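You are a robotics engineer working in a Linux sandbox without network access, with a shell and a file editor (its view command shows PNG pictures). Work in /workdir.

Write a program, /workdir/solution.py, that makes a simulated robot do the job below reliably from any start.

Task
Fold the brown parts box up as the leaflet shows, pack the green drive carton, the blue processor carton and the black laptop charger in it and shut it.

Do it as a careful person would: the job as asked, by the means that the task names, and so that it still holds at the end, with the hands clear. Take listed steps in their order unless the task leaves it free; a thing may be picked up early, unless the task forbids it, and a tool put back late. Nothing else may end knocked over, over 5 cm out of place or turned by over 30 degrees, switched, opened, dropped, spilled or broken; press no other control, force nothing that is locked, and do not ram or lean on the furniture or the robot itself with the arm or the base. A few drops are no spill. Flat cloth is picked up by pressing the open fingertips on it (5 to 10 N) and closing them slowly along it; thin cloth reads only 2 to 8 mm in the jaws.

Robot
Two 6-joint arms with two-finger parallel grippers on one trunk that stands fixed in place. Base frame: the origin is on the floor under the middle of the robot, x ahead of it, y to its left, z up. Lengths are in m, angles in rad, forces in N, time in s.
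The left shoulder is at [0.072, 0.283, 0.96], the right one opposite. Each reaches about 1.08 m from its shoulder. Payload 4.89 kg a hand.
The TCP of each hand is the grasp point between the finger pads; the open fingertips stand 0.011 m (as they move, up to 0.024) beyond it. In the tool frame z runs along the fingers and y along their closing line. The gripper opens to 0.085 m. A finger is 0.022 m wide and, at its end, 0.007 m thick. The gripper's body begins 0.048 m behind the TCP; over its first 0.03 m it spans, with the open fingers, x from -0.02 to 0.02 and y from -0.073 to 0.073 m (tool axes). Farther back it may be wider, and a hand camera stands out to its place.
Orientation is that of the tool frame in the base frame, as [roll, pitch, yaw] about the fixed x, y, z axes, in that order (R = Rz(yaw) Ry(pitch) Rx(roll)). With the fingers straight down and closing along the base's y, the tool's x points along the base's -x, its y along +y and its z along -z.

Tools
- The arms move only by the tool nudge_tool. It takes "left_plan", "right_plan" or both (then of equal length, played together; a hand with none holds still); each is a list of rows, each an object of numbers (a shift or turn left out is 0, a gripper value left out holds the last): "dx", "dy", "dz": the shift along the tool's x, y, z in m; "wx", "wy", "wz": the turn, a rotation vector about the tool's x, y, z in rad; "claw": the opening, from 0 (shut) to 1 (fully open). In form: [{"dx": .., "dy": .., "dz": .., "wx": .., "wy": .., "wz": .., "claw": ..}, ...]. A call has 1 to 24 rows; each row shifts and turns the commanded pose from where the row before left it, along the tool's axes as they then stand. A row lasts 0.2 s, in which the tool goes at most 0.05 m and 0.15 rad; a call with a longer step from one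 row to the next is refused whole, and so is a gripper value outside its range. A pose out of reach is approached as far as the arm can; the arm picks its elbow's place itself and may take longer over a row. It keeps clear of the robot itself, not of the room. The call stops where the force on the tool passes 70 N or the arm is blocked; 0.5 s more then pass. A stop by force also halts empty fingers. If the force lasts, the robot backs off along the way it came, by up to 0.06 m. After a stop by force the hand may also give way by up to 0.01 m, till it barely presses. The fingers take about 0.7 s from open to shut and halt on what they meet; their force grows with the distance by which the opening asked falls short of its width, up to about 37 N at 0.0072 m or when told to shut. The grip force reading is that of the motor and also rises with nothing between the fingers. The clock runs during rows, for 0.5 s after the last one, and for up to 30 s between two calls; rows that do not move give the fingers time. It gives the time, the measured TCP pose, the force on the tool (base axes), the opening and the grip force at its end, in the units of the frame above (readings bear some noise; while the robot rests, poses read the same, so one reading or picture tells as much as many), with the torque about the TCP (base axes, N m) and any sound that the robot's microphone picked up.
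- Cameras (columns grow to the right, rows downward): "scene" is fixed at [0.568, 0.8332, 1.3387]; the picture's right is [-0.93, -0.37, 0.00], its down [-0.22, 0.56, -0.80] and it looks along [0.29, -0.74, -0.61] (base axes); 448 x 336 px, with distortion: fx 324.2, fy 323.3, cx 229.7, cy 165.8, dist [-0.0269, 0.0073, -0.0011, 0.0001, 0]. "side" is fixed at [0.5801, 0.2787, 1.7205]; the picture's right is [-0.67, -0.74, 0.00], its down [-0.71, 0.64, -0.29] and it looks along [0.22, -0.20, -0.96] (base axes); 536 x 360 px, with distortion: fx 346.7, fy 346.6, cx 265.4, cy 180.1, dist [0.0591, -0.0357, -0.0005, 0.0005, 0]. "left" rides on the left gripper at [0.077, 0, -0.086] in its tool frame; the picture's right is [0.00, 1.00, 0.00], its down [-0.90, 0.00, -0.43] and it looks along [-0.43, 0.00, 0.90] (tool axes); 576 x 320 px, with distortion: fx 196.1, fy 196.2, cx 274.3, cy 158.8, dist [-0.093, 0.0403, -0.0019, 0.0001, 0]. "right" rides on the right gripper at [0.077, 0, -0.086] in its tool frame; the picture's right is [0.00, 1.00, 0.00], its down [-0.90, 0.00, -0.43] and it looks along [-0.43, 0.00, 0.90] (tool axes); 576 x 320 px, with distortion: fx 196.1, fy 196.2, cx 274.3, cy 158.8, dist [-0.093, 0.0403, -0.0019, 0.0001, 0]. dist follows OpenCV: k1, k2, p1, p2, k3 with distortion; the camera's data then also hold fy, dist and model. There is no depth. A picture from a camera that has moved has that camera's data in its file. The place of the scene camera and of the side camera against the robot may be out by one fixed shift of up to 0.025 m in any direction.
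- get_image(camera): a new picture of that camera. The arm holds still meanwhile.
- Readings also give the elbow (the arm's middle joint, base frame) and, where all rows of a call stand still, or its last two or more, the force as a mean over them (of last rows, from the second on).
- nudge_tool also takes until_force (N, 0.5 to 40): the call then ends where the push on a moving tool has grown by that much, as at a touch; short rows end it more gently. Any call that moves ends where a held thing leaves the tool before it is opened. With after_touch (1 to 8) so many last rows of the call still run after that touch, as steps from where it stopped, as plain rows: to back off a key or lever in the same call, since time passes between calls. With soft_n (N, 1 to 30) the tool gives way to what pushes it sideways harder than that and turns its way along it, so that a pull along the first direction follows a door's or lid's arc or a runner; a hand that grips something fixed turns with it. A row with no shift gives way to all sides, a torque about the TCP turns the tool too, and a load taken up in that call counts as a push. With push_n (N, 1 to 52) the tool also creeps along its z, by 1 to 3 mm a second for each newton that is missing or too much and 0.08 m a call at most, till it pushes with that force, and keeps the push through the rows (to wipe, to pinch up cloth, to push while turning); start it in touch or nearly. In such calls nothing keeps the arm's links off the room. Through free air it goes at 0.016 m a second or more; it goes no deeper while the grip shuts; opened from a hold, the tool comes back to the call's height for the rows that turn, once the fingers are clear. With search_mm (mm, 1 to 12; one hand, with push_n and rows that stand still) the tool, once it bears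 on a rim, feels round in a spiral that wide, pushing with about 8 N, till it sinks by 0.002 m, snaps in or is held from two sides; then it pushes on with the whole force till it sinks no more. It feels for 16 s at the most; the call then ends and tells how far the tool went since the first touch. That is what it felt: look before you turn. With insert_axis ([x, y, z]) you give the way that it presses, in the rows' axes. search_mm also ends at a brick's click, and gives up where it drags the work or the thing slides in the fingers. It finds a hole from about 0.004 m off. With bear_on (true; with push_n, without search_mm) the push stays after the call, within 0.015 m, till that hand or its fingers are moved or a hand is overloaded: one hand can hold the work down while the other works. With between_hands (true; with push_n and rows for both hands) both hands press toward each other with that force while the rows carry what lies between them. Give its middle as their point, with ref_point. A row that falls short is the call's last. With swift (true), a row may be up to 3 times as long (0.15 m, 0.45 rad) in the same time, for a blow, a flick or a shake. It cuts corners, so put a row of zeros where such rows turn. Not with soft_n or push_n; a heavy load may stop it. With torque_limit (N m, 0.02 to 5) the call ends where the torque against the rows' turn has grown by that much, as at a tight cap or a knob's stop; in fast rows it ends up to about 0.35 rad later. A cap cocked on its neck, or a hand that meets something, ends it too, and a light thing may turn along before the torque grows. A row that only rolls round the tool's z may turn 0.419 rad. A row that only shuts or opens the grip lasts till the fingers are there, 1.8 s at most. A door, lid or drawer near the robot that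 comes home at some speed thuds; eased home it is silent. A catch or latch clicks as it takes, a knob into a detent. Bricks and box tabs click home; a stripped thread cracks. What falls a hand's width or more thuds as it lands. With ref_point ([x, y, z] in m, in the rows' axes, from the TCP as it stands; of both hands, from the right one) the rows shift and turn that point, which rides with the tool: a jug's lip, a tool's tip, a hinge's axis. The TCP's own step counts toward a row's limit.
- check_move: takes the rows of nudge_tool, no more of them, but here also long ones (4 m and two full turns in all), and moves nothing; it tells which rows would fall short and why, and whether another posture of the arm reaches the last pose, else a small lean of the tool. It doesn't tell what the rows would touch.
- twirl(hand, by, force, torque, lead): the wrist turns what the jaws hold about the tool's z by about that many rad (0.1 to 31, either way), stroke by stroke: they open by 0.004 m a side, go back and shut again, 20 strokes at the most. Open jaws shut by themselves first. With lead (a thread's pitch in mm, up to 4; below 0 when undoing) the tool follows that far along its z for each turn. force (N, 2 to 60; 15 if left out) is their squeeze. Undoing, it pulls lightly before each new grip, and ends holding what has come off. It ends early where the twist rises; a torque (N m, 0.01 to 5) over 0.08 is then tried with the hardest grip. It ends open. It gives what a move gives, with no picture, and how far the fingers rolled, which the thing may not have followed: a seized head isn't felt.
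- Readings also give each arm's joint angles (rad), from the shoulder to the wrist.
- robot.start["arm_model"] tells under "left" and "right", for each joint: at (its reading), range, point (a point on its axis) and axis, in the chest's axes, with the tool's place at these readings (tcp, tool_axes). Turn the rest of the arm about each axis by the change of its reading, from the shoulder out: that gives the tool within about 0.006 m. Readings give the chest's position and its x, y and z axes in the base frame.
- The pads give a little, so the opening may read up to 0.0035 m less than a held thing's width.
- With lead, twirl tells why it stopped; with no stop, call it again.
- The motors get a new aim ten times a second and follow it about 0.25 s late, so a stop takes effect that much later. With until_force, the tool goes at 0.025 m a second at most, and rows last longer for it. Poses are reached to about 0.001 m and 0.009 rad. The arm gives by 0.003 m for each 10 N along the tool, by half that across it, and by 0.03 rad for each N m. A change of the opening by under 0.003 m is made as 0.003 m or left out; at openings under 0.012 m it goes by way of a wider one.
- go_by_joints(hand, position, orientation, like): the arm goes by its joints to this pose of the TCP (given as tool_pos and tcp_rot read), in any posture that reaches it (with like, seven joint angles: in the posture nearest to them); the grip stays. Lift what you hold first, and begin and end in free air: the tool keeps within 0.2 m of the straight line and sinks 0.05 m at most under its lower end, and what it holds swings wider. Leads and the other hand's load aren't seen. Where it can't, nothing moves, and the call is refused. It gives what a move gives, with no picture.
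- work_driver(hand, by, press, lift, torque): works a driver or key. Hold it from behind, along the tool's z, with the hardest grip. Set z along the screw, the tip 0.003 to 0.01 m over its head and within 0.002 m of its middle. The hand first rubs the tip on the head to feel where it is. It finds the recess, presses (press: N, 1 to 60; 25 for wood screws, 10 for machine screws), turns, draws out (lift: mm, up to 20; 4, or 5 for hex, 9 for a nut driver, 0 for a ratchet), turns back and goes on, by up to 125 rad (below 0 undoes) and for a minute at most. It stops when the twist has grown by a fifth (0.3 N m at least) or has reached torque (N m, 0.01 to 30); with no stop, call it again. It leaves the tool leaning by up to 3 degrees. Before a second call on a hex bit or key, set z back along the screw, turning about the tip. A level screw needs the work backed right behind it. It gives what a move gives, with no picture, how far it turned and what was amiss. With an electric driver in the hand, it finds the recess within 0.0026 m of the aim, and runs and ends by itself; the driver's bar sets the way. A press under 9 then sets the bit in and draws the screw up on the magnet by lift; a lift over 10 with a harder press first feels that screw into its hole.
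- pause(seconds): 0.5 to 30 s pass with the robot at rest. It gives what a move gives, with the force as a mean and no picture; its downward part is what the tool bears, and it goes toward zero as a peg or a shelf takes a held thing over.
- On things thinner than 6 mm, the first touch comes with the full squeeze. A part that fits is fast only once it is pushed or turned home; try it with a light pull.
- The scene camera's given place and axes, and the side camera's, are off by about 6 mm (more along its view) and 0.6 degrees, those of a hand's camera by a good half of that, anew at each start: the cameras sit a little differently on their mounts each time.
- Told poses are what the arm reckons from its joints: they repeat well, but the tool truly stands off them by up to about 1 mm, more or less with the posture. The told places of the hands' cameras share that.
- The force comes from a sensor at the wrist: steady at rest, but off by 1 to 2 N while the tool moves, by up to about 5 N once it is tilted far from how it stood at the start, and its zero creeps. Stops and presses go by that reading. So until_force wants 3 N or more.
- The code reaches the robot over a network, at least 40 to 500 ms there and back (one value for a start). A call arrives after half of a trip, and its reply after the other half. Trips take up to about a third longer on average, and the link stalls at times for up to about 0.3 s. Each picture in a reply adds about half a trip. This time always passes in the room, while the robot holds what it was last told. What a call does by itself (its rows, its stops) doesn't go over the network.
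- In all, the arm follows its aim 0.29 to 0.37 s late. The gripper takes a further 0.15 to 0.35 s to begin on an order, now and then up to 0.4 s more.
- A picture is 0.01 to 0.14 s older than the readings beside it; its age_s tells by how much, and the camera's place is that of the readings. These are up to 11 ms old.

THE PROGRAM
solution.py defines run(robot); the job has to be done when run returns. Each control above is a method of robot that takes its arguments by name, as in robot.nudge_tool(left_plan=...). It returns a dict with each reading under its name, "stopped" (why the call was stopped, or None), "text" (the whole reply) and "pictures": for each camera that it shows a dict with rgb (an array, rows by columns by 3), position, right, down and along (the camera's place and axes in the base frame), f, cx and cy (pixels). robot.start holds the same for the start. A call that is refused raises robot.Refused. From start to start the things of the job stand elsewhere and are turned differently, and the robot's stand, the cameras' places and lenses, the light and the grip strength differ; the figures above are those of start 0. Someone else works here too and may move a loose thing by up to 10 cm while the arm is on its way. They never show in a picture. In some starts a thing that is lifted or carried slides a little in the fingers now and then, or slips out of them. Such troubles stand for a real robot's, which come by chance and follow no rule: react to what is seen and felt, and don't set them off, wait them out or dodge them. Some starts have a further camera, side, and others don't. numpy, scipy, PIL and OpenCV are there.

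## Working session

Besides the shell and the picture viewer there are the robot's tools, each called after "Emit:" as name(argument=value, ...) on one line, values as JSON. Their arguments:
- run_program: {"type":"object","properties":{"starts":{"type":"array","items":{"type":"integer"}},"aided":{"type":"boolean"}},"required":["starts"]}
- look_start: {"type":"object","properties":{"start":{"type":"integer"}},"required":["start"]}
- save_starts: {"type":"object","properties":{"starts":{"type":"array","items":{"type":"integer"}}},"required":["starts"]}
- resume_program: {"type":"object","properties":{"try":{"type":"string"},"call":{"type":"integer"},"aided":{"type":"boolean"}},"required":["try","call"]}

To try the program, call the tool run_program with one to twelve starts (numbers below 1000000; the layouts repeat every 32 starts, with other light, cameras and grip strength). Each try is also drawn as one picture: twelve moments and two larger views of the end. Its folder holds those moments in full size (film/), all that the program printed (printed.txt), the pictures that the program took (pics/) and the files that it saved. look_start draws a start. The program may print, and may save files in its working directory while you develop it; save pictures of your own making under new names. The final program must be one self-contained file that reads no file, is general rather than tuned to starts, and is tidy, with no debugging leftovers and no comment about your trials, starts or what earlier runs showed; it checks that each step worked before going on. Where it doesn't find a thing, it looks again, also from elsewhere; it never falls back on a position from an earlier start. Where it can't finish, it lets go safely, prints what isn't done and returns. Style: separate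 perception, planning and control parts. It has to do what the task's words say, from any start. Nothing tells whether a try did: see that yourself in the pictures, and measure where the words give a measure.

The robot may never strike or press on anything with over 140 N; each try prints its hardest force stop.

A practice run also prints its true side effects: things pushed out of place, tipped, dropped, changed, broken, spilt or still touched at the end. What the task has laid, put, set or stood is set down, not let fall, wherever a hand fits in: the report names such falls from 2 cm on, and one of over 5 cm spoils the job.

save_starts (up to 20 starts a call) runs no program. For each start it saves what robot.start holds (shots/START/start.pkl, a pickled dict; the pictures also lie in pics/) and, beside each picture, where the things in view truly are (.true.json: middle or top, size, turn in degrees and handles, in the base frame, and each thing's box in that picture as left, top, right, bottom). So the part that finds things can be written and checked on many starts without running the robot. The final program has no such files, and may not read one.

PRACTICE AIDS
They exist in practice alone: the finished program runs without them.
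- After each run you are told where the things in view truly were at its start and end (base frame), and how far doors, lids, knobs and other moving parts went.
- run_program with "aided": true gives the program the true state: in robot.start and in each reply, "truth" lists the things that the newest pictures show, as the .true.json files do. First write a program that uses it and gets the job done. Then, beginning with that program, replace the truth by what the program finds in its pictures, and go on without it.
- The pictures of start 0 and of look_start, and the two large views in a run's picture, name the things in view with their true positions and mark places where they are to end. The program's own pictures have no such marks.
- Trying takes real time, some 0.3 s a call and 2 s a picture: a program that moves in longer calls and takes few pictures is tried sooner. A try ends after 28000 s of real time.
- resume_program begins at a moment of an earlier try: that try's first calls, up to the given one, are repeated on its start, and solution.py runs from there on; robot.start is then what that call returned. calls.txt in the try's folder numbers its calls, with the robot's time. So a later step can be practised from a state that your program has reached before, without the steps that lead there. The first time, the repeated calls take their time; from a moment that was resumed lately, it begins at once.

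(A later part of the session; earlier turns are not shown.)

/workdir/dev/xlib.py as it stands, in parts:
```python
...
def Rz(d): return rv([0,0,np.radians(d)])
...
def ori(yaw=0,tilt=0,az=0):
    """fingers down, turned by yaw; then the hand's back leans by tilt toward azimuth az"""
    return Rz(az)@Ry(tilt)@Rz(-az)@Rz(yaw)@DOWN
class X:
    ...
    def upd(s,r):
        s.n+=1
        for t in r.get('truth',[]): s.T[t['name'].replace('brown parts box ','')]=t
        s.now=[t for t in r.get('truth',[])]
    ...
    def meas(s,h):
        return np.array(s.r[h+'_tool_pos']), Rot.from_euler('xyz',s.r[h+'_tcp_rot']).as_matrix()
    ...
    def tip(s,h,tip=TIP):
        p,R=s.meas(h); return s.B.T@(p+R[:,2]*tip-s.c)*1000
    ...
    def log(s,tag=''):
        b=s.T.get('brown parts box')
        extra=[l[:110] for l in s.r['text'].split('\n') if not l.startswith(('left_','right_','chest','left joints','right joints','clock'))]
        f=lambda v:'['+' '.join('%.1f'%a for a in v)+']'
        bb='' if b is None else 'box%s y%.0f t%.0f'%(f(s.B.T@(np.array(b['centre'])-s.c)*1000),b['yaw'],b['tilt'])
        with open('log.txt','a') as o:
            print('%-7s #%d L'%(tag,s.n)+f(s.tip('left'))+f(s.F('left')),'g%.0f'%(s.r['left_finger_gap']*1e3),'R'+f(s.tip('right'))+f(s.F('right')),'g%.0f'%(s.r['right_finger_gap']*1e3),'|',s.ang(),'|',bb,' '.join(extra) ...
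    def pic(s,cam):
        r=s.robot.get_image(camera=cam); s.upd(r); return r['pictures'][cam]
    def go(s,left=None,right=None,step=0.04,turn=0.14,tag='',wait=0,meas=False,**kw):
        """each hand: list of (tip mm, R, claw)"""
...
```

```bash
/workdir/dev/last | sed 's/ g0//g; s/stopped in row.*/STOP/'
```

```text
runs/009_start9
        #0 L[-28.5 230.3 239.4][0.0 0.0 -0.1] g85 R[-159.3 -456.9 258.4][0.1 0.2 0.2] g85 |  | box[0.0 0.0 1.0] y5 t0 
        #1 L[-159.7 30.6 59.7][-0.2 0.2 0.0] R[0.1 -49.6 59.7][-0.4 1.8 0.2] |  | box[0.0 0.0 1.0] y5 t0 
        #2 L[-159.7 30.5 7.6][0.1 -0.3 0.0] R[1.1 -49.9 6.7][0.1 1.4 0.2] |  | box[0.0 0.0 1.0] y5 t0 
bear0   #3 L[-160.5 30.4 8.3][-0.0 -0.1 0.2] R[1.2 -50.0 3.4][-12.4 -0.9 34.6] |  | box[0.0 0.0 1.0] y5 t0 
bear    #4 L[-160.3 30.3 8.1][0.1 -0.3 0.1] R[1.2 -50.0 3.4][5.5 2.3 35.0] |  | box[0.0 0.0 1.0] y5 t0 
        #6 L[-159.6 30.9 3.3][-0.1 0.1 0.3] R[1.1 -50.0 3.4][3.1 2.9 35.6] |  | box[0.0 0.0 1.0] y5 t0 
table   #7 L[-159.5 30.5 -0.3][1.5 0.1 1.9] R[1.1 -50.0 3.4][3.5 3.1 35.3] |  | box[0.0 0.0 1.0] y5 t0 STOP
        #9 L[-158.2 30.2 0.2][0.2 -0.2 0.1] R[1.1 -50.0 3.4][3.4 3.2 35.3] |  | box[0.0 0.0 1.0] y5 t0 
arc0    #10 L[-153.0 30.1 0.1][-10.5 1.7 1.9] R[1.2 -50.0 3.4][3.9 3.3 35.0] |  | box[0.0 0.0 1.0] y5 t0 
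arc16   #11 L[-151.1 30.5 10.6][-12.2 1.0 -1.8] R[1.4 -50.1 3.4][3.8 3.1 34.7] | Ls=12 | box[1.0 -0.1 1.0] y4 t0 
arc28   #12 L[-148.2 30.7 20.0][-14.0 3.1 1.1] R[1.4 -50.2 3.4][4.0 3.0 34.5] | Ls=23 | box[1.0 -0.1 1.0] y4 t0 
arc34   #13 L[-145.8 31.0 24.8][-13.9 3.0 2.6] R[1.4 -50.2 3.4][6.0 2.6 34.3] | Ls=29 | box[1.0 -0.1 1.0] y4 t0 
arc40   #14 L[-142.6 30.6 30.0][-14.6 3.6 5.1] R[1.4 -50.2 3.4][6.1 2.8 34.0] | Ls=36 | box[1.0 -0.1 1.0] y4 t0 
back    #15 L[-162.4 29.9 1.8][-0.1 -0.2 0.4] R[1.5 -50.2 3.4][6.1 2.6 34.6] | Ls=13 | box[1.0 -0.1 1.0] y4 t0 
bite    #16 L[-150.9 30.0 -0.2][-10.9 2.4 1.9] R[1.4 -50.2 3.4][6.2 2.4 34.6] | Ls=12 | box[1.0 -0.1 1.0] y4 t0 
arc35   #17 L[-144.7 30.2 16.8][-11.5 1.4 2.4] R[1.4 -50.2 3.4][6.0 2.4 34.5] | Ls=32 | box[1.0 -0.1 1.0] y4 t0 
arc50   #18 L[-134.8 30.1 27.2][-9.8 0.6 4.6] R[1.5 -50.2 3.4][5.9 2.7 34.5] | Ls=50 | box[1.0 -0.1 1.0] y4 t0 
arc65   #19 L[-123.1 29.4 32.8][-5.3 -0.5 2.6] R[1.5 -50.2 3.4][5.8 2.5 34.5] | Ls=66 | box[1.0 -0.1 1.0] y4 t0 
90      #20 L[-104.9 29.8 28.1][-3.2 0.2 1.3] R[1.5 -50.2 3.4][5.7 2.3 34.5] | Ls=88 | box[1.0 -0.1 1.0] y4 t0 
rel     #22 L[-134.7 29.6 27.4][0.1 -0.5 -0.1] R[1.5 -50.3 3.4][5.3 2.4 34.8] | Ls=50 | box[1.0 -0.1 1.0] y4 t0 
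push    #23 L[-101.3 29.9 28.1][-5.2 -0.5 1.9] R[1.4 -50.3 3.4][5.4 2.4 34.4] | Ls=92 | box[1.0 -0.1 1.0] y4 t0 
rel     #24 L[-130.2 30.3 27.7][-1.2 0.6 0.7] R[1.4 -50.3 3.4][5.2 2.2 34.7] | Ls=57 | box[1.0 -0.1 1.0] y4 t0 
push    #25 L[-97.2 29.8 27.9][-5.1 -0.9 1.8] R[1.4 -50.3 3.4][5.4 2.3 34.6] | Ls=101 | box[1.0 -0.1 1.0] y4 t0 
rel     #26 L[-129.5 30.0 27.9][-0.5 -0.2 0.0] R[1.4 -50.3 3.4][5.0 2.5 34.6] | Ls=58 | box[1.0 -0.1 1.0] y4 t0 
push    #27 L[-93.8 30.2 26.8][-5.3 0.3 -0.2] R[1.3 -50.3 3.4][5.1 2.3 34.6] | Ls=108 | box[1.0 -0.1 1.0] y4 t0 
rel     #28 L[-130.7 31.1 27.4][-0.0 -0.5 -0.4] R[1.3 -50.3 3.4][4.6 2.1 34.9] | Ls=56 | box[1.0 -0.1 1.0] y4 t0 
        #29 L[-131.0 30.1 69.8][0.2 -0.5 -0.4] R[1.3 -50.3 3.4][4.8 2.3 34.9] | Ls=56 | box[1.0 -0.1 1.0] y4 t0 
        #30 L[158.4 28.5 2.6][-0.1 -0.7 0.2] R[1.2 -50.3 3.4][5.0 2.3 34.7] | Ls=56 | box[1.0 -0.1 1.0] y4 t0 
table   #31 L[158.9 28.6 -0.4][0.4 -0.4 1.2] R[1.2 -50.3 3.4][4.5 2.3 35.1] | Ls=56 | box[1.0 -0.1 1.0] y4 t0 STOP
        #33 L[157.8 30.1 -0.3][0.1 -0.4 0.4] R[1.2 -50.3 3.4][4.7 2.1 35.0] | Ls=56 | box[1.0 -0.1 1.0] y4 t0 
arc0    #34 L[151.9 30.7 1.3][10.8 -0.0 -0.5] R[-0.5 -50.7 3.3][-0.6 -0.3 36.3] | Ls=56 | box[-1.0 0.1 1.0] y5 t0 
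arc16   #35 L[146.4 29.8 13.0][-0.1 0.1 -0.3] R[-0.5 -50.7 3.3][-0.1 0.0 36.2] | Ls=56 Rs=1 | box[-1.0 0.1 1.0] y5 t0 
arc28   #36 L[142.8 30.1 22.0][-0.1 -0.2 -0.3] R[-0.5 -50.7 3.3][-0.0 -0.1 36.0] | Ls=56 Rs=1 | box[-1.0 0.1 1.0] y5 t0 
arc34   #37 L[140.5 29.7 25.8][0.0 0.2 -0.2] R[-0.6 -50.7 3.3][-0.2 -0.2 36.2] | Ls=56 Rs=1 | box[-1.0 0.1 1.0] y5 t0 
arc40   #38 L[137.2 30.5 29.5][0.3 -0.7 -0.5] R[-0.6 -50.7 3.3][-0.4 -0.1 36.0] | Ls=56 Rs=1 | box[-1.0 0.1 1.0] y5 t0 
back    #39 L[161.7 30.0 1.7][-0.0 -0.1 -0.4] R[-0.6 -50.7 3.3][-0.6 -0.1 36.2] | Ls=56 Rs=1 | box[-1.0 0.1 1.0] y5 t0 
bite    #40 L[151.8 30.1 2.7][9.6 -0.8 -0.1] R[-0.6 -50.7 3.3][-0.9 0.2 36.3] | Ls=56 Rs=1 | box[-1.0 0.1 1.0] y5 t0 
arc35   #41 L[139.8 29.8 27.4][-0.1 -0.4 -0.4] R[-0.6 -50.7 3.3][-0.4 0.3 35.8] | Ls=56 Rs=1 | box[-2.0 0.2 1.0] y5 t0 
arc50   #42 L[131.6 30.0 36.0][0.2 0.1 -0.3] R[-0.6 -50.7 3.3][-0.5 -0.2 36.1] | Ls=56 Rs=1 | box[-2.0 0.2 1.0] y5 t0 
arc65   #43 L[121.7 30.2 42.6][-0.1 0.0 -0.3] R[-0.6 -50.7 3.3][-0.5 -0.1 36.2] | Ls=56 Rs=1 | box[-2.0 0.2 1.0] y5 t0 
90      #44 L[103.5 29.9 28.6][0.1 -0.2 0.0] R[-0.6 -50.6 3.3][-0.7 0.1 36.2] | Ls=56 Rs=1 | box[-2.0 0.2 1.0] y5 t0 
rel     #46 L[134.0 30.2 28.6][-0.2 -0.1 0.0] R[-0.6 -50.6 3.3][-0.7 -0.0 36.0] | Ls=56 Rs=1 | box[-2.0 0.2 1.0] y5 t0 
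push    #48 L[97.1 30.2 28.4][0.4 -0.2 -0.2] R[-0.6 -50.6 3.3][-0.9 0.3 35.8] | Ls=56 Rs=1 | box[-2.0 0.2 1.0] y5 t0 
rel     #49 L[129.4 30.4 28.4][0.0 0.0 0.3] R[-0.6 -50.6 3.2][-1.4 1.5 36.3] | Ls=56 Rs=1 | box[-2.0 0.2 1.0] y5 t0 
        #50 L[129.5 30.4 70.3][0.2 -0.1 -0.3] R[-0.6 -50.6 3.2][-1.2 1.7 36.2] | Ls=56 Rs=1 | box[-2.0 0.2 1.0] y5 t0 
pause   #53 L[129.8 30.5 70.5][0.2 -0.2 -0.5] R[-0.6 -50.6 3.2][-1.4 1.6 36.1] | Ls=56 Rs=1 | box[-2.0 0.2 1.0] y5 t0 
```

```bash
cd /workdir; python3 - <<'EOF'
s=open('dev/xlib.py').read()
s=s.replace("bb,' '.join(extra),file=o)","bb,' '.join(extra).replace('the force on the tool changed by as much as was asked; the commanded pose now l','')[:100],file=o)")
s=s.replace(""",'g%.0f'%(s.r['left_finger_gap']*1e3),""",""",g('left'),""").replace(""",'g%.0f'%(s.r['right_finger_gap']*1e3),""",""",g('right'),""")
s=s.replace("        with open('log.txt'","        g=lambda h:'g%.1f'%(s.r[h+'_finger_gap']*1e3) if s.r[h+'_finger_gap']>0.0005 else ''\n        with open('log.txt'")
open('dev/xlib.py','w').write(s)
EOF
cat > dev/e.py <<'EOF'
def run(robot):
    x=X(robot); x.c=np.array([0.754,0.135,0.74]); x.B=Rz(4.5); x.log()
    RL=ori(0,0,0)
    s=-1
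    def arc(a,r=36):
        a=np.radians(a)
        return ([s*(90.5+11+r*np.cos(a)+1.5*np.sin(a)),30,1.5+r*np.sin(a)-1.5*np.cos(a)],RL,0)
    x.pic('left')
    for top,hold in ((108,15),(125,0),(140,0),(155,0),(170,0),(170,15)):
        x.go(left=[arc(a) for a in np.linspace(90,top,6)],tag='to%d'%top,step=0.006)
        if hold: x.r=robot.pause(seconds=hold); x.upd(x.r); x.log('held')
        x.go(left=[arc(a) for a in np.linspace(top,90,4)]+[([-145,30,36],RL,0)],tag='rel',step=0.01)
    x.r=robot.pause(seconds=20); x.upd(x.r); x.log('pause')
    x.pic('left'); x.pic('scene')
EOF
cat dev/xlib.py dev/e.py > solution.py
```

```text
(no output)
```

Emit:
resume_program(try="009_start9", call=28, aided=true)

```text
start 9: the program ran to its end; ended at 143 s after 18 calls; force stops 0; side effects: parts box is still touched; picture: runs/010_start9/film.png
truly, at the start (base frame, m): brown parts box middle [0.754, 0.135, 0.741], turned 5.0 degrees; green drive carton middle [0.766, -0.129, 0.749], turned -117.0 degrees; brown parts box inside top [0.754, 0.137, 0.743], turned 5.0 degrees; blue processor carton middle [0.646, -0.146, 0.75], turned -104.0 degrees; black laptop charger middle [0.919, -0.127, 0.753], turned 103.0 degrees; brown parts box lid middle [0.739, 0.334, 0.741], turned to 0.0 degrees (shut 90.0, open 0.0); brown parts box lid flap middle [0.731, 0.426, 0.741], turned to 0.0 degrees (shut 90.0, open 0.0); brown parts box left lid wing middle [0.632, 0.329, 0.741], turned to 0.0 degrees (shut 90.0, open 0.0); large fan rotor middle [0.91, -0.38, 0.961], turned to 0.0 degrees (shut 0.0, open 360.0); large case fan middle [0.91, -0.38, 0.96], turned -90.0 degrees; brown parts box back wall middle [0.746, 0.237, 0.741], turned to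 -0.0 degrees (shut 90.0, open 0.0); brown parts box right lid wing middle [0.844, 0.346, 0.741], turned to 0.0 degrees (shut 90.0, open 0.0); brown parts box left back ear middle [0.63, 0.228, 0.741], turned to 0.0 degrees (shut 90.0, open 0.0); dirty fan middle [0.66, 0.56, 0.752], turned -90.0 degrees; brown parts box right back ear middle [0.863, 0.246, 0.741], turned to 0.0 degrees (shut 90.0, open 0.0); small fan rotor middle [0.91, -0.52, 0.961], turned to 0.0 degrees (shut 0.0, open 360.0)
truly, at the end (base frame, m): brown parts box middle [0.755, 0.135, 0.741], turned 4.0 degrees; green drive carton middle [0.766, -0.129, 0.749], turned -117.0 degrees; brown parts box inside top [0.754, 0.137, 0.743], turned 4.0 degrees; blue processor carton middle [0.646, -0.146, 0.75], turned -104.0 degrees; black laptop charger middle [0.919, -0.127, 0.753], turned 103.0 degrees; brown parts box front wall middle [0.761, 0.033, 0.741], turned to 0.0 degrees (shut 90.0, open 0.0); brown parts box wall top middle [0.763, 0.004, 0.741], turned to -0.0 degrees (shut 90.0, open 0.0); brown parts box left side middle [0.665, 0.129, 0.767], turned to 94.9 degrees (shut 90.0, open 0.0); brown parts box left back ear middle [0.641, 0.222, 0.768], turned to -40.7 degrees (shut 90.0, open 0.0); brown parts box inner wall middle [0.765, -0.024, 0.742], turned to -0.0 degrees (shut 90.0, open 0.0); brown parts box left front ear middle [0.653, 0.032, 0.769], turned to -40.7 degrees (shut 90.0, open 0.0); brown parts box right front ear middle [0.878, 0.041, 0.741], turned to 0.0 degrees (shut 90.0, open 0.0); brown parts box right side middle [0.871, 0.143, 0.741], turned to 0.0 degrees (shut 90.0, open 0.0); brown parts box back wall middle [0.748, 0.237, 0.741], turned to 0.0 degrees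 (shut 90.0, open 0.0); brown parts box left lid wing middle [0.635, 0.33, 0.741], turned to 0.0 degrees (shut 90.0, open 0.0); brown parts box right back ear middle [0.864, 0.244, 0.742], turned to 0.0 degrees (shut 90.0, open 0.0)
truly, parts that move: brown parts box lid turns from 90 (shut) to 0 (open) degrees: 0 at the start, 0 to 0 on the way, -0 at the end; brown parts box lid flap turns from 90 (shut) to 0 (open) degrees: 0 at the start, 0 to 0 on the way, 0 at the end; brown parts box left lid wing turns from 90 (shut) to 0 (open) degrees: 0 at the start, 0 to 0 on the way, 0 at the end; large fan rotor turns from 0 (shut) to 360 (open) degrees: 0 at the start, 0 to 0 on the way, 0 at the end; brown parts box back wall turns from 90 (shut) to 0 (open) degrees: -0 at the start, -0 to -0 on the way, 0 at the end; brown parts box right lid wing turns from 90 (shut) to 0 (open) degrees: 0 at the start, 0 to 0 on the way, 0 at the end; brown parts box left back ear turns from 90 (shut) to 0 (open) degrees: 0 at the start, -71.7 to 0 on the way, -40.7 at the end; brown parts box right back ear turns from 90 (shut) to 0 (open) degrees: 0 at the start, 0 to 0 on the way, 0 at the end
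```

```bash
/workdir/dev/last
```

```text
runs/010_start9
        #0 L[-130.5 31.1 27.3][-0.0 -0.5 -0.4]  R[1.1 -50.2 3.5][4.6 2.1 34.9]  | Ls=56 | box[1.0 -0.1 1.0] y4 t0 
to108   #2 L[-92.4 29.4 36.4][-3.6 0.4 0.1]  R[1.0 -50.2 3.5][4.9 2.1 34.6]  | Ls=106 | box[1.0 -0.1 1.0] y4 t0 
held    #3 L[-92.3 29.4 36.4][-3.3 0.2 0.0]  R[0.9 -50.2 3.5][4.4 1.8 34.8]  | Ls=106 | box[1.0 -0.1 1.0] y4 t0 
rel     #4 L[-145.1 28.5 36.2][-0.1 -0.1 -0.2]  R[0.9 -50.2 3.5][4.5 2.4 35.0]  | Ls=61 | box[1.0 -0.1 1.0] y4 t0 
to125   #5 L[-83.1 28.8 33.7][-3.2 -0.0 1.6]  R[0.9 -50.2 3.5][4.2 2.0 35.0]  | Ls=121 | box[1.0 -0.1 1.0] y4 t0 
rel     #6 L[-145.2 28.6 36.6][0.1 -0.2 0.1]  R[0.8 -50.2 3.5][3.9 1.6 35.1]  | Ls=65 | box[1.0 -0.1 1.0] y4 t0 
to140   #7 L[-76.2 28.4 28.3][-2.6 -1.0 4.4]  R[0.8 -50.2 3.5][4.1 2.0 34.9]  | Ls=134 | box[1.0 -0.1 1.0] y4 t0 
rel     #8 L[-145.6 28.8 36.8][-0.1 0.2 -0.1]  R[0.8 -50.2 3.5][3.9 1.5 35.1]  | Ls=72 Lfe=-1 Lbe=-1 | box[1.0 -0.1 1.0] y4 t0 
to155   #9 L[-72.4 28.9 23.9][-9.0 1.5 11.7]  R[0.7 -50.2 3.5][4.9 1.9 34.4]  | Ls=143 Lfe=-16 Lbe=-16 | box[1.0 -0.1 1.0] y4 t0 
rel     #10 L[-146.2 29.0 36.6][0.5 0.2 0.1]  R[0.7 -50.2 3.5][3.4 1.5 35.1]  | Ls=78 Lfe=-6 Lbe=-6 | box[1.0 -0.1 1.0] y4 t0 
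to170   #11 L[-70.0 28.9 20.0][-14.7 3.0 22.7]  R[0.6 -50.2 3.5][5.2 2.0 34.0]  | Ls=150 Lfe=-36 Lbe=-36 | box[1.0 -0.1 1.0] y4 t0 
rel     #12 L[-146.5 28.7 37.3][-0.0 -0.2 -0.2]  R[0.6 -50.3 3.5][3.4 1.7 35.3]  | Ls=83 Lfe=-27 Lbe=-27 | box[1.0 -0.1 1.0] y4 t0 
to170   #13 L[-68.6 28.6 16.5][-5.2 2.2 12.9]  R[0.6 -50.3 3.5][3.9 1.7 34.8]  | Ls=156 Lfe=-60 Lbe=-60 | box[1.0 -0.1 1.0] y4 t0 
held    #14 L[-68.0 28.6 15.1][-3.3 1.6 10.6]  R[0.5 -50.6 3.4][3.4 1.6 34.5]  | Ls=159 Lfe=-72 Lbe=-72 | box[1.0 -0.1 1.0] y4 t0 
rel     #15 L[-146.6 28.5 37.2][0.1 0.1 -0.2]  R[0.5 -50.6 3.4][3.0 1.2 35.3]  | Ls=95 Lfe=-41 Lbe=-41 | box[1.0 -0.1 1.0] y4 t0 
pause   #16 L[-146.7 28.5 37.2][-0.0 -0.1 0.1]  R[0.3 -50.5 3.4][2.5 1.3 35.6]  | Ls=95 Lfe=-41 Lbe=-41 | box[1.0 -0.1 1.0] y4 t0 
```

```bash
cd /workdir; cat >> dev/xlib.py <<'EOF'
    def pause(s,t,tag='pause'):
        s.r=s.robot.pause(seconds=t); s.upd(s.r); s.log(tag)
    def hold(s,h,p,R,n=35,back=(-4,0,0)):
        p=np.array(p,float); ax=list(map(float,R.T@np.array([0,0,-1.])))
        s.go(**{h:[([p[0],p[1],p[2]+65],R,0),(p,R,0)]},tag='over')
        s.go(**{h:[(p,R,0)]*5+[(p+np.array(back)*k/3,R,0) for k in (1,2,3,3,3,3)]},push_n=n,bear_on=True,insert_axis=ax,tag='bear')
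    def unhold(s,h,up=70):
        p,R=s.meas(h); s.go(**{h:(s.tip(h)+[0,0,up],s.B.T@R,0)},meas=True,tag='unhold')
    def fold(s,h,hinge,out,L,R,half,top,bias,pre=5.5,first=38,name=None,r=None):
        """friction-lift a flat panel by its edge, then bend it to top"""
        hinge=np.array(hinge,float); out=np.array(out,float); Z=np.array([0,0,1.])
        def arc(a,pre,dz=0):
            a=np.radians(a); return (hinge+out*(half+(L-pre)*np.cos(a))+Z*((L-pre)*np.sin(a)+dz),R,0)
        far=hinge+out*(L+half+6)
        s.go(**{h:[(far+Z*75,R,0),(far+Z*4,R,0)]})
        s.go(**{h:[(far-Z*1,R,0),arc(0,0,bias/2),arc(0,pre,bias)]},step=0.003,tag='pre')
        s.go(**{h:[arc(a,pre,bias*max(0,1-a/20)) for a in np.linspace(2,first,18)]},tag='lift')
        s.go(**{h:[(far+Z*25+out*3,R,0),(far+Z*1.5,R,0)]},tag='back')
        t=12; dz=1.0-L*np.sin(np.radians(t))
        s.go(**{h:arc(t,5,dz+bias/2)},step=0.004,tag='bite')
        s.go(**{h:[arc(a,5,dz) for a in np.linspace(t,65,16)]},tag='arc65')
        r=r or L-15
        def over(a):
            a=np.radians(a); return (hinge+out*(half+r*np.cos(a)+1.5*np.sin(a))+Z*(1.5+r*np.sin(a)-1.5*np.cos(a)),R,0)
        s.go(**{h:[over(a) for a in np.linspace(80,top,10)]},step=0.005,tag='top')
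        return over
EOF
cat > dev/e.py <<'EOF'
def run(robot):
    x=X(robot); x.c=np.array([0.754,0.135,0.74]); x.B=Rz(4.5); x.log()
    RL=ori(0,0,0); RR=ori(0,30,-90)
    x.go(left=([100,60,120],RL,0),right=([0,-80,120],RR,0))
    x.hold('right',[0,-55,7],RR)
    x.pic('left')
    over=x.fold('left',[91.5,35,0],[1,0,0],51,RL,11,138,-2.5)
    x.pic('left')
    def rel(): x.go(left=[over(a) for a in (120,100,80)]+[([140,35,38],RL,0)],tag='rel',step=0.01)
    def again(): x.go(left=[over(a) for a in (80,100,120,130,138)],tag='again',step=0.01)
    rel()
    for i in range(4): again(); rel()
    again(); x.pause(10); rel()
    again(); x.pause(30); rel()
    again(); x.pause(30); x.pause(30); x.pause(30); rel()
    x.pause(30)
    x.go(left=([140,35,90],RL,0)); x.unhold('right')
    RL=ori(0,30,90); RR=ori(90)
    x.go(left=([0,-60,90],RL,0),right=([0,-200,90],RR,0))
    x.hold('left',[0,-86,7],RL)
    x.pic('right')
    over=x.fold('right',[0,-130,0],[0,-1,0],54.5,RR,11,105,-1.5,pre=6.5)
    x.pic('right'); x.pic('scene')
    x.go(right=([0,-200,50],RR,0),tag='rel')
EOF
cat dev/xlib.py dev/e.py > solution.py
```

```text
(no output)
```

Emit:
run_program(starts=[9], aided=true)

```text
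start 9: the program ran to its end; ended at 258 s after 49 calls; force stops 1, the hardest at 186 N; side effects: parts box front is still touched; picture: runs/011_start9/film.png
truly, at the start (base frame, m): brown parts box middle [0.754, 0.135, 0.741], turned 5.0 degrees; green drive carton middle [0.766, -0.129, 0.749], turned -117.0 degrees; brown parts box inside top [0.754, 0.137, 0.743], turned 5.0 degrees; blue processor carton middle [0.646, -0.146, 0.75], turned -104.0 degrees; black laptop charger middle [0.919, -0.127, 0.753], turned 103.0 degrees; brown parts box lid middle [0.739, 0.334, 0.741], turned to 0.0 degrees (shut 90.0, open 0.0); brown parts box lid flap middle [0.731, 0.426, 0.741], turned to 0.0 degrees (shut 90.0, open 0.0); brown parts box left lid wing middle [0.632, 0.329, 0.741], turned to 0.0 degrees (shut 90.0, open 0.0); large fan rotor middle [0.91, -0.38, 0.961], turned to 0.0 degrees (shut 0.0, open 360.0); large case fan middle [0.91, -0.38, 0.96], turned -90.0 degrees; brown parts box back wall middle [0.746, 0.237, 0.741], turned to -0.0 degrees (shut 90.0, open 0.0); brown parts box right lid wing middle [0.844, 0.346, 0.741], turned to 0.0 degrees (shut 90.0, open 0.0); brown parts box left back ear middle [0.63, 0.228, 0.741], turned to 0.0 degrees (shut 90.0, open 0.0); dirty fan middle [0.66, 0.56, 0.752], turned -90.0 degrees; brown parts box right back ear middle [0.863, 0.246, 0.741], turned to 0.0 degrees (shut 90.0, open 0.0); small fan rotor middle [0.91, -0.52, 0.961], turned to 0.0 degrees (shut 0.0, open 360.0)
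truly, at the end (base frame, m): 
truly, parts that move: brown parts box lid turns from 90 (shut) to 0 (open) degrees: 0 at the start, 0 to 0 on the way, 0 at the end; brown parts box lid flap turns from 90 (shut) to 0 (open) degrees: 0 at the start, 0 to 0 on the way, 0 at the end; brown parts box left lid wing turns from 90 (shut) to 0 (open) degrees: 0 at the start, 0 to 0 on the way, 0 at the end; large fan rotor turns from 0 (shut) to 360 (open) degrees: 0 at the start, 0 to 0 on the way, 0 at the end; brown parts box back wall turns from 90 (shut) to 0 (open) degrees: -0 at the start, -0 to -0 on the way, -0 at the end; brown parts box right lid wing turns from 90 (shut) to 0 (open) degrees: 0 at the start, 0 to 0 on the way, 0 at the end; brown parts box left back ear turns from 90 (shut) to 0 (open) degrees: 0 at the start, 0 to 0 on the way, -0 at the end; brown parts box right back ear turns from 90 (shut) to 0 (open) degrees: 0 at the start, 0 to 0 on the way, 0 at the end
```

```bash
/workdir/dev/last
```

```text
runs/011_start9
        #0 L[-28.5 230.3 239.4][0.0 0.0 -0.1] g85.2 R[-159.3 -456.9 258.4][0.1 0.2 0.2] g85.2 |  | box[0.0 0.0 1.0] y5 t0 
        #1 L[100.2 60.0 119.6][-0.3 0.1 0.2]  R[0.2 -79.7 119.9][-0.8 0.9 0.0]  |  | box[0.0 0.0 1.0] y5 t0 
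over    #2 L[100.1 60.2 119.8][-0.4 0.1 -0.1]  R[0.9 -54.9 7.3][-0.4 1.1 0.3]  |  | box[0.0 0.0 1.0] y5 t0 
bear    #3 L[99.5 60.0 120.4][0.0 0.0 -0.1]  R[0.8 -54.9 3.4][2.7 1.0 34.8]  |  | box[0.0 0.0 1.0] y5 t0 
        #5 L[159.1 35.2 4.0][-0.2 0.4 0.2]  R[0.7 -55.0 3.4][2.2 1.0 35.1]  |  | box[0.0 0.0 1.0] y5 t0 
pre     #6 L[151.9 36.5 -0.3][12.0 1.3 0.6]  R[-0.2 -55.1 3.4][-1.3 -0.9 35.9]  |  | box[-1.0 0.1 1.0] y5 t0 
lift    #7 L[138.3 35.6 27.2][0.1 -0.2 -0.3]  R[-0.7 -55.0 3.4][-2.3 -0.6 35.7]  | Rs=6 | box[-2.0 0.2 1.0] y5 t0 
back    #8 L[159.4 35.5 1.2][0.2 -0.2 0.2]  R[-0.6 -55.0 3.4][-4.3 -0.3 34.4]  | Rs=6 | box[-2.0 0.2 1.0] y5 t0 
bite    #9 L[150.6 35.5 -0.3][10.1 -0.2 0.7]  R[-0.6 -55.0 3.4][-4.4 0.1 34.2]  | Rs=6 | box[-2.0 0.2 1.0] y5 t0 
arc65   #10 L[123.5 35.2 33.5][5.8 0.6 2.7]  R[-1.1 -54.9 3.3][-4.8 0.2 34.2]  | Rs=63 | box[-3.0 0.2 1.0] y6 t0 
top     #11 L[77.3 34.8 27.9][2.5 -1.0 3.0]  R[-1.1 -54.9 3.3][-4.4 0.3 34.1]  | Rs=132 | box[-3.0 0.2 1.0] y6 t0 
rel     #13 L[139.7 35.4 37.3][-0.0 -0.2 -0.1]  R[-0.9 -54.9 3.3][-4.3 0.3 34.1]  | Rs=67 | box[-3.0 0.2 1.0] y6 t0 
again   #14 L[77.2 35.0 27.4][2.3 -1.8 3.3]  R[-0.9 -54.9 3.3][-4.4 0.5 34.1]  | Rs=132 | box[-3.0 0.2 1.0] y6 t0 
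rel     #15 L[139.5 35.7 36.6][-0.2 -0.1 0.0]  R[-0.9 -54.8 3.3][-4.1 0.4 34.0]  | Rs=70 | box[-3.0 0.2 1.0] y6 t0 
again   #16 L[77.3 35.0 27.2][1.9 -1.1 3.3]  R[-0.9 -54.8 3.3][-4.1 0.8 34.3]  | Rs=132 | box[-3.0 0.2 1.0] y6 t0 
rel     #17 L[138.6 35.5 37.5][-0.3 -0.3 -0.2]  R[-0.9 -54.8 3.3][-4.3 0.4 34.1]  | Rs=72 | box[-3.0 0.2 1.0] y6 t0 
again   #18 L[77.1 35.2 27.0][2.8 -0.8 2.5]  R[-0.8 -54.8 3.3][-3.8 0.6 33.9]  | Rs=133 | box[-3.0 0.2 1.0] y6 t0 
rel     #19 L[139.0 36.1 37.9][-0.7 -0.3 0.1]  R[-0.8 -54.8 3.3][-4.1 0.7 34.2]  | Rs=74 | box[-3.0 0.2 1.0] y6 t0 
again   #20 L[76.8 35.2 27.1][2.1 -1.1 3.1]  R[-0.8 -54.8 3.3][-3.8 0.6 34.1]  | Rs=133 | box[-3.0 0.2 1.0] y6 t0 
rel     #21 L[139.3 35.6 37.6][-0.1 -0.4 -0.2]  R[-0.8 -54.8 3.3][-3.9 0.5 33.8]  | Rs=75 | box[-3.0 0.2 1.0] y6 t0 
again   #22 L[76.7 35.3 27.6][2.3 -0.5 2.8]  R[-0.8 -54.8 3.3][-3.6 0.7 33.6]  | Rs=133 | box[-3.0 0.2 1.0] y6 t0 
pause   #23 L[76.3 35.3 27.3][1.8 0.1 2.9]  R[-0.7 -54.8 3.3][-3.6 0.7 34.0]  | Rs=134 | box[-2.0 0.2 1.0] y6 t0 
rel     #24 L[139.1 35.2 37.2][-0.4 0.0 0.0]  R[-0.7 -54.8 3.3][-3.5 0.7 34.1]  | Rs=79 | box[-2.0 0.2 1.0] y6 t0 
again   #25 L[76.7 35.2 27.6][1.9 -1.2 2.5]  R[-0.7 -54.8 3.3][-3.4 0.8 33.8]  | Rs=133 | box[-2.0 0.2 1.0] y6 t0 
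pause   #26 L[76.2 35.3 27.3][1.4 -0.1 2.5]  R[-0.5 -54.7 3.3][-2.9 0.6 33.9]  | Rs=134 | box[-2.0 0.2 1.0] y6 t0 
rel     #27 L[139.3 35.3 37.8][-0.2 -0.1 -0.3]  R[-0.5 -54.7 3.3][-3.0 0.9 34.1]  | Rs=80 | box[-2.0 0.2 1.0] y6 t0 
again   #28 L[76.8 35.2 27.4][1.4 -0.5 2.8]  R[-0.5 -54.7 3.3][-2.7 0.8 33.6]  | Rs=133 | box[-2.0 0.2 1.0] y6 t0 
pause   #29 L[76.6 35.4 27.3][1.6 -0.0 2.8]  R[-0.5 -54.8 3.4][-2.5 0.7 34.1]  | Rs=134 | box[-2.0 0.2 1.0] y6 t0 
pause   #30 L[76.6 35.4 27.2][1.3 0.1 2.8]  R[-0.4 -54.8 3.4][-2.2 1.1 34.4]  | Rs=134 | box[-2.0 0.2 1.0] y6 t0 
pause   #31 L[76.6 35.4 27.2][1.5 0.3 2.9]  R[-0.4 -54.8 3.4][-2.2 1.1 34.0]  | Rs=134 | box[-2.0 0.2 1.0] y6 t0 
rel     #32 L[138.9 35.5 37.8][-0.5 0.0 0.0]  R[-0.4 -54.8 3.4][-1.8 1.3 33.6]  | Rs=80 | box[-2.0 0.2 1.0] y6 t0 
pause   #33 L[138.9 35.6 37.9][-0.5 0.3 0.0]  R[-0.2 -54.8 3.4][-2.1 1.5 34.0]  | Rs=80 | box[-2.0 0.2 1.0] y6 t0 
        #34 L[139.3 35.5 89.9][-0.1 0.1 0.3]  R[-0.2 -54.8 3.4][-1.9 1.2 33.9]  | Rs=80 | box[-2.0 0.2 1.0] y6 t0 
unhold  #35 L[140.2 34.8 89.3][-0.5 -0.1 0.1]  R[-3.0 -53.9 54.6][-0.5 1.8 0.4]  | Rs=80 | box[-3.0 0.2 2.0] y6 t0 
        #36 L[-0.9 -59.5 89.0][-0.2 1.0 -1.1]  R[-2.6 -199.2 74.2][-0.6 0.6 0.0]  | Rs=80 | box[-3.0 0.2 2.0] y6 t0 
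over    #37 L[-0.4 -85.5 6.2][0.2 0.5 -1.0]  R[-2.7 -198.9 73.9][-0.3 0.6 0.1]  | Rs=80 | box[-3.0 0.2 2.0] y6 t0 
bear    #38 L[-0.3 -85.7 2.9][1.8 2.9 35.0]  R[-3.4 -198.8 74.7][-0.1 0.9 -0.1]  | Rs=80 | box[-3.0 0.2 2.0] y6 t0 
        #40 L[-0.4 -85.7 3.0][4.9 2.0 32.9]  R[1.3 -200.4 16.5][-3.6 1.9 53.1]  | Rs=80 | box[-3.0 0.2 2.0] y6 t0 
pre     #41 L[-0.2 -85.8 4.3][-1.8 1.3 4.1]  R[-2.1 -195.9 0.4][-4.4 -2.1 8.0]  | Rs=80 | box[-2.0 0.2 2.0] y6 t0 stops so far: 1, the hardest at 186 N stopped in row 6 (right hand): the force on the tool passed it
lift    #42 L[0.7 -85.2 4.4][0.4 2.5 3.6]  R[0.9 -178.1 27.3][-0.6 0.9 0.2]  |  | box[-2.0 0.2 2.0] y6 t0 stops so far: 1, the hardest at 186 N
back    #43 L[0.7 -85.4 4.4][0.4 2.2 3.6]  R[0.8 -200.9 0.0][-0.7 0.5 2.1]  |  | box[-2.0 0.2 2.0] y6 t0 stops so far: 1, the hardest at 186 N
bite    #44 L[0.7 -85.4 4.4][0.7 2.1 3.4]  R[1.6 -190.5 -0.1][-0.1 -2.9 5.7]  |  | box[-2.0 0.2 2.0] y6 t0 stops so far: 1, the hardest at 186 N
arc65   #45 L[0.7 -85.2 4.4][0.8 2.3 3.5]  R[0.5 -161.7 32.2][-0.8 0.7 0.2]  |  | box[-2.0 0.2 2.0] y6 t0 stops so far: 1, the hardest at 186 N
top     #46 L[0.7 -85.3 4.4][0.5 2.5 3.7]  R[1.0 -132.0 37.5][-0.5 0.5 -0.1]  |  | box[-2.0 0.2 2.0] y6 t0 stops so far: 1, the hardest at 186 N
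rel     #49 L[0.7 -85.3 4.2][-0.8 2.4 4.9]  R[1.1 -199.7 48.3][-0.1 0.9 -0.6]  |  | box[-2.0 0.2 2.0] y6 t0 stops so far: 1, the hardest at 186 N
```

```bash
cd /workdir; ls runs/011_start9/pics | grep png | tr '\n' ' '; cat > dev/show.py <<'EOF'
import sys,cv2,glob,numpy as np
d=sorted(glob.glob('/workdir/runs/%s*'%(sys.argv[1] if sys.argv[1]!='-' else '')))[-1]
sc=float(sys.argv[2]); cols=int(sys.argv[3])
fs=[f for a in sys.argv[4:] for f in sorted(glob.glob(d+'/pics/'+a+'*.png'))] or [f for f in sorted(glob.glob(d+'/pics/*.png')) if '/000_' not in f]
W,H=int(576*sc),int(340*sc); ims=[]
for f in fs:
    im=cv2.imread(f); k=min(W/im.shape[1],H/im.shape[0]); im=cv2.resize(im,None,fx=k,fy=k,interpolation=cv2.INTER_CUBIC)
    c=np.zeros((H,W,3),np.uint8); c[:min(H,im.shape[0]),:min(W,im.shape[1])]=im[:H,:W]; cv2.putText(c,f.split('/')[-1][:-4],(4,16),0,.55,(0,0,255),2); ims.append(c)
while len(ims)%cols: ims.append(np.zeros((H,W,3),np.uint8))
cv2.imwrite('/workdir/tmp/a.png',np.vstack([np.hstack(ims[i:i+cols]) for i in range(0,len(ims),cols)]))
EOF
python3 dev/show.py 011 1 2 039 048
```

```text
000_left.png 000_right.png 000_scene.png 000_side.png 005_left.png 015_left.png 054_right.png 064_right.png 065_scene.png 
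```

View /workdir/tmp/a.png

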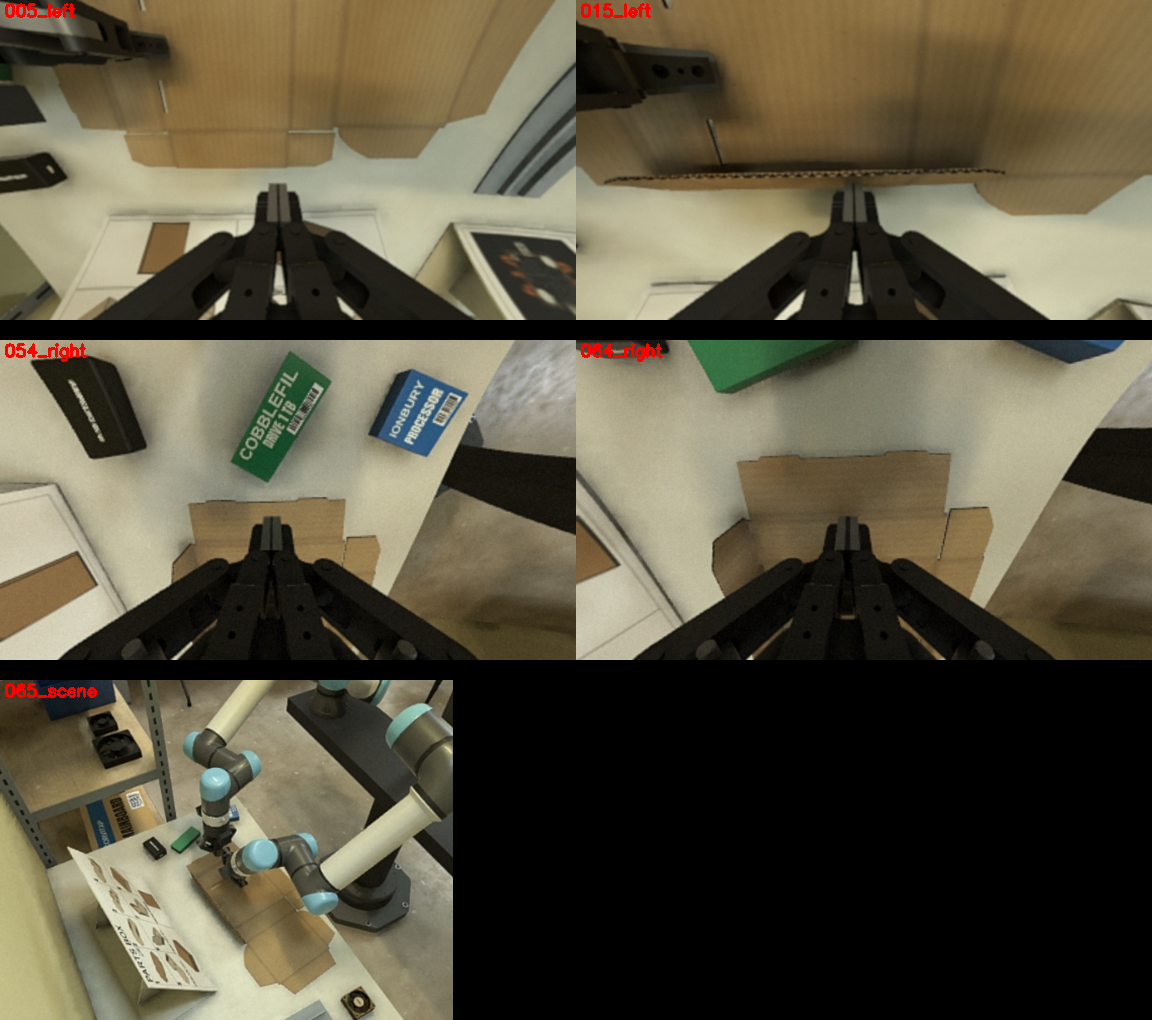

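```bash
cd /workdir; cat >> dev/xlib.py <<'EOF'
    def G(s,p,R,g): return (np.array(p,float),R,g/85.,0.024-0.013*(g/85.)**2)
    def ear(s,h,sx,sy,R,hold=4,gf=9):
        def P(u,v,g,z=18): return s.G([sx*(94.5-u),sy*(73.1+v),z],R,g)
        g=42; path=[]
        for a in np.radians([0,15,30,45,60,75,90]):
            path.append(P(44*np.sin(a)-1.5*np.cos(a)-12-g/2,44*np.cos(a)+1.5*np.sin(a)+11,g))
        for a,r in ((105,33),(120,35),(135,38)):
            a=np.radians(a); path.append(P(r*np.sin(a)+1-g/2,r*np.cos(a)+1.5+11,g))
        s.go(**{h:[P(-44,50,g,80)]},wait=2)
        s.go(**{h:[P(-44,50,g)]},step=0.015)
        s.go(**{h:path+[P(5,-22,g)]},step=0.01,tag='ear')
        s.go(**{h:[P(4,-22,gf)]},wait=4,tag='pinch')
        if hold: s.pause(hold)
        s.go(**{h:[P(5,-22,g)]*4+path[:4:-1]+[P(8,30,g,80)]},step=0.012,tag='rel')
    def rebox(s):
        b=s.T['brown parts box']; s.c=np.array(b['centre'][:2]+[0.74])
        s.B=Rz(b['yaw'])
EOF
cat > dev/e.py <<'EOF'
def run(robot):
    x=X(robot); x.c=np.array([0.754,0.135,0.74]); x.B=Rz(4.5); x.log()
    RL=ori(0,15,90); RR=ori(0,25,-90)
    x.go(left=([0,200,60],RL,0),right=([0,-30,60],RR,0))
    x.go(left=([0,200,10],RL,0),right=([0,-30,10],RR,0))
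    x.go(left=([0,200,-2],RL,0),right=([0,-30,-2],RR,0),step=0.004,tag='press')
    x.c=np.array([0.68,0.16,0.74]); x.B=Rz(0)
    x.go(left=([0,200,-2],RL,0),right=([0,-30,-2],RR,0),step=0.006,tag='drag')
    x.go(left=([0,200,90],RL,0),right=([0,-30,90],RR,0),tag='up')
    RL=ori(0,0,0); RR=ori(0,30,-90)
    x.go(left=([100,60,120],RL,0),right=([0,-80,120],RR,0))
    x.pic('left'); x.log(); x.rebox()
    x.hold('right',[0,-55,7],RR)
    x.pic('left')
    for sx in (-1,1):
        over=x.fold('left',[sx*91.5,35,0],[sx,0,0],51,RL,11,142,-2.5)
        x.pause(15)
        x.go(left=[over(a) for a in (120,100,80)]+[([sx*135,35,38],RL,0),([sx*135,35,80],RL,0)],tag='rel',step=0.01)
    x.pic('left')
    for sx in (1,-1):
        x.ear('left',sx,1,ori(-90)); x.pic('left'); x.log()
    x.unhold('right',90)
    x.go(left=([0,55,90],ori(0,30,90),0),right=([0,-130,90],ori(90,10,-90),0))
    x.hold('left',[0,40,7],ori(0,30,90))
    for sx in (1,-1):
        x.ear('right',sx,-1,ori(90,10,-110)); x.pic('right'); x.log()
    x.pic('scene')
EOF
cat dev/xlib.py dev/e.py > solution.py
```

```text
(no output)
```

Emit:
run_program(starts=[9], aided=true)

```text
start 9: the program ran to its end; ended at 184 s after 62 calls; force stops 0; side effects: parts box is still touched; picture: runs/012_start9/film.png
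truly, at the start (base frame, m): brown parts box middle [0.754, 0.135, 0.741], turned 5.0 degrees; green drive carton middle [0.766, -0.129, 0.749], turned -117.0 degrees; brown parts box inside top [0.754, 0.137, 0.743], turned 5.0 degrees; blue processor carton middle [0.646, -0.146, 0.75], turned -104.0 degrees; black laptop charger middle [0.919, -0.127, 0.753], turned 103.0 degrees; brown parts box lid middle [0.739, 0.334, 0.741], turned to 0.0 degrees (shut 90.0, open 0.0); brown parts box lid flap middle [0.731, 0.426, 0.741], turned to 0.0 degrees (shut 90.0, open 0.0); brown parts box left lid wing middle [0.632, 0.329, 0.741], turned to 0.0 degrees (shut 90.0, open 0.0); large fan rotor middle [0.91, -0.38, 0.961], turned to 0.0 degrees (shut 0.0, open 360.0); large case fan middle [0.91, -0.38, 0.96], turned -90.0 degrees; brown parts box back wall middle [0.746, 0.237, 0.741], turned to -0.0 degrees (shut 90.0, open 0.0); brown parts box right lid wing middle [0.844, 0.346, 0.741], turned to 0.0 degrees (shut 90.0, open 0.0); brown parts box left back ear middle [0.63, 0.228, 0.741], turned to 0.0 degrees (shut 90.0, open 0.0); dirty fan middle [0.66, 0.56, 0.752], turned -90.0 degrees; brown parts box right back ear middle [0.863, 0.246, 0.741], turned to 0.0 degrees (shut 90.0, open 0.0); small fan rotor middle [0.91, -0.52, 0.961], turned to 0.0 degrees (shut 0.0, open 360.0)
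truly, at the end (base frame, m): brown parts box middle [0.689, 0.163, 0.741], turned 5.0 degrees; green drive carton middle [0.766, -0.129, 0.749], turned -117.0 degrees; brown parts box inside top [0.688, 0.164, 0.743], turned 5.0 degrees; blue processor carton middle [0.646, -0.146, 0.75], turned -104.0 degrees; black laptop charger middle [0.919, -0.127, 0.753], turned 103.0 degrees; brown parts box back wall middle [0.68, 0.264, 0.742], turned to 0.1 degrees (shut 90.0, open 0.0); brown parts box left front ear middle [0.626, 0.09, 0.772], turned to 101.6 degrees (shut 90.0, open 0.0); brown parts box left back ear middle [0.614, 0.225, 0.772], turned to 99.6 degrees (shut 90.0, open 0.0); brown parts box right back ear middle [0.763, 0.237, 0.778], turned to 100.8 degrees (shut 90.0, open 0.0); brown parts box left side middle [0.592, 0.155, 0.767], turned to 78.7 degrees (shut 90.0, open 0.0); brown parts box right side middle [0.792, 0.171, 0.764], turned to 60.3 degrees (shut 90.0, open 0.0); brown parts box front wall middle [0.697, 0.061, 0.741], turned to -0.0 degrees (shut 90.0, open 0.0); brown parts box wall top middle [0.699, 0.032, 0.742], turned to 0.1 degrees (shut 90.0, open 0.0); brown parts box inner wall middle [0.701, 0.003, 0.742], turned to 0.0 degrees (shut 90.0, open 0.0); brown parts box lid middle [0.673, 0.361, 0.742], turned to -0.1 degrees (shut 90.0, open 0.0); brown parts box right front ear middle [0.8, 0.069, 0.764], turned to 0.3 degrees (shut 90.0, open 0.0)
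truly, parts that move: brown parts box lid turns from 90 (shut) to 0 (open) degrees: 0 at the start, -0.1 to 0 on the way, -0.1 at the end; brown parts box lid flap turns from 90 (shut) to 0 (open) degrees: 0 at the start, 0 to 0 on the way, 0 at the end; brown parts box left lid wing turns from 90 (shut) to 0 (open) degrees: 0 at the start, 0 to 0 on the way, 0 at the end; large fan rotor turns from 0 (shut) to 360 (open) degrees: 0 at the start, 0 to 0 on the way, 0 at the end; brown parts box back wall turns from 90 (shut) to 0 (open) degrees: -0 at the start, -0 to 0.1 on the way, 0.1 at the end; brown parts box right lid wing turns from 90 (shut) to 0 (open) degrees: 0 at the start, 0 to 0.1 on the way, 0.1 at the end; brown parts box left back ear turns from 90 (shut) to 0 (open) degrees: 0 at the start, -4.1 to 170.1 on the way, 99.6 at the end; brown parts box right back ear turns from 90 (shut) to 0 (open) degrees: 0 at the start, -1.4 to 172 on the way, 100.8 at the end
```

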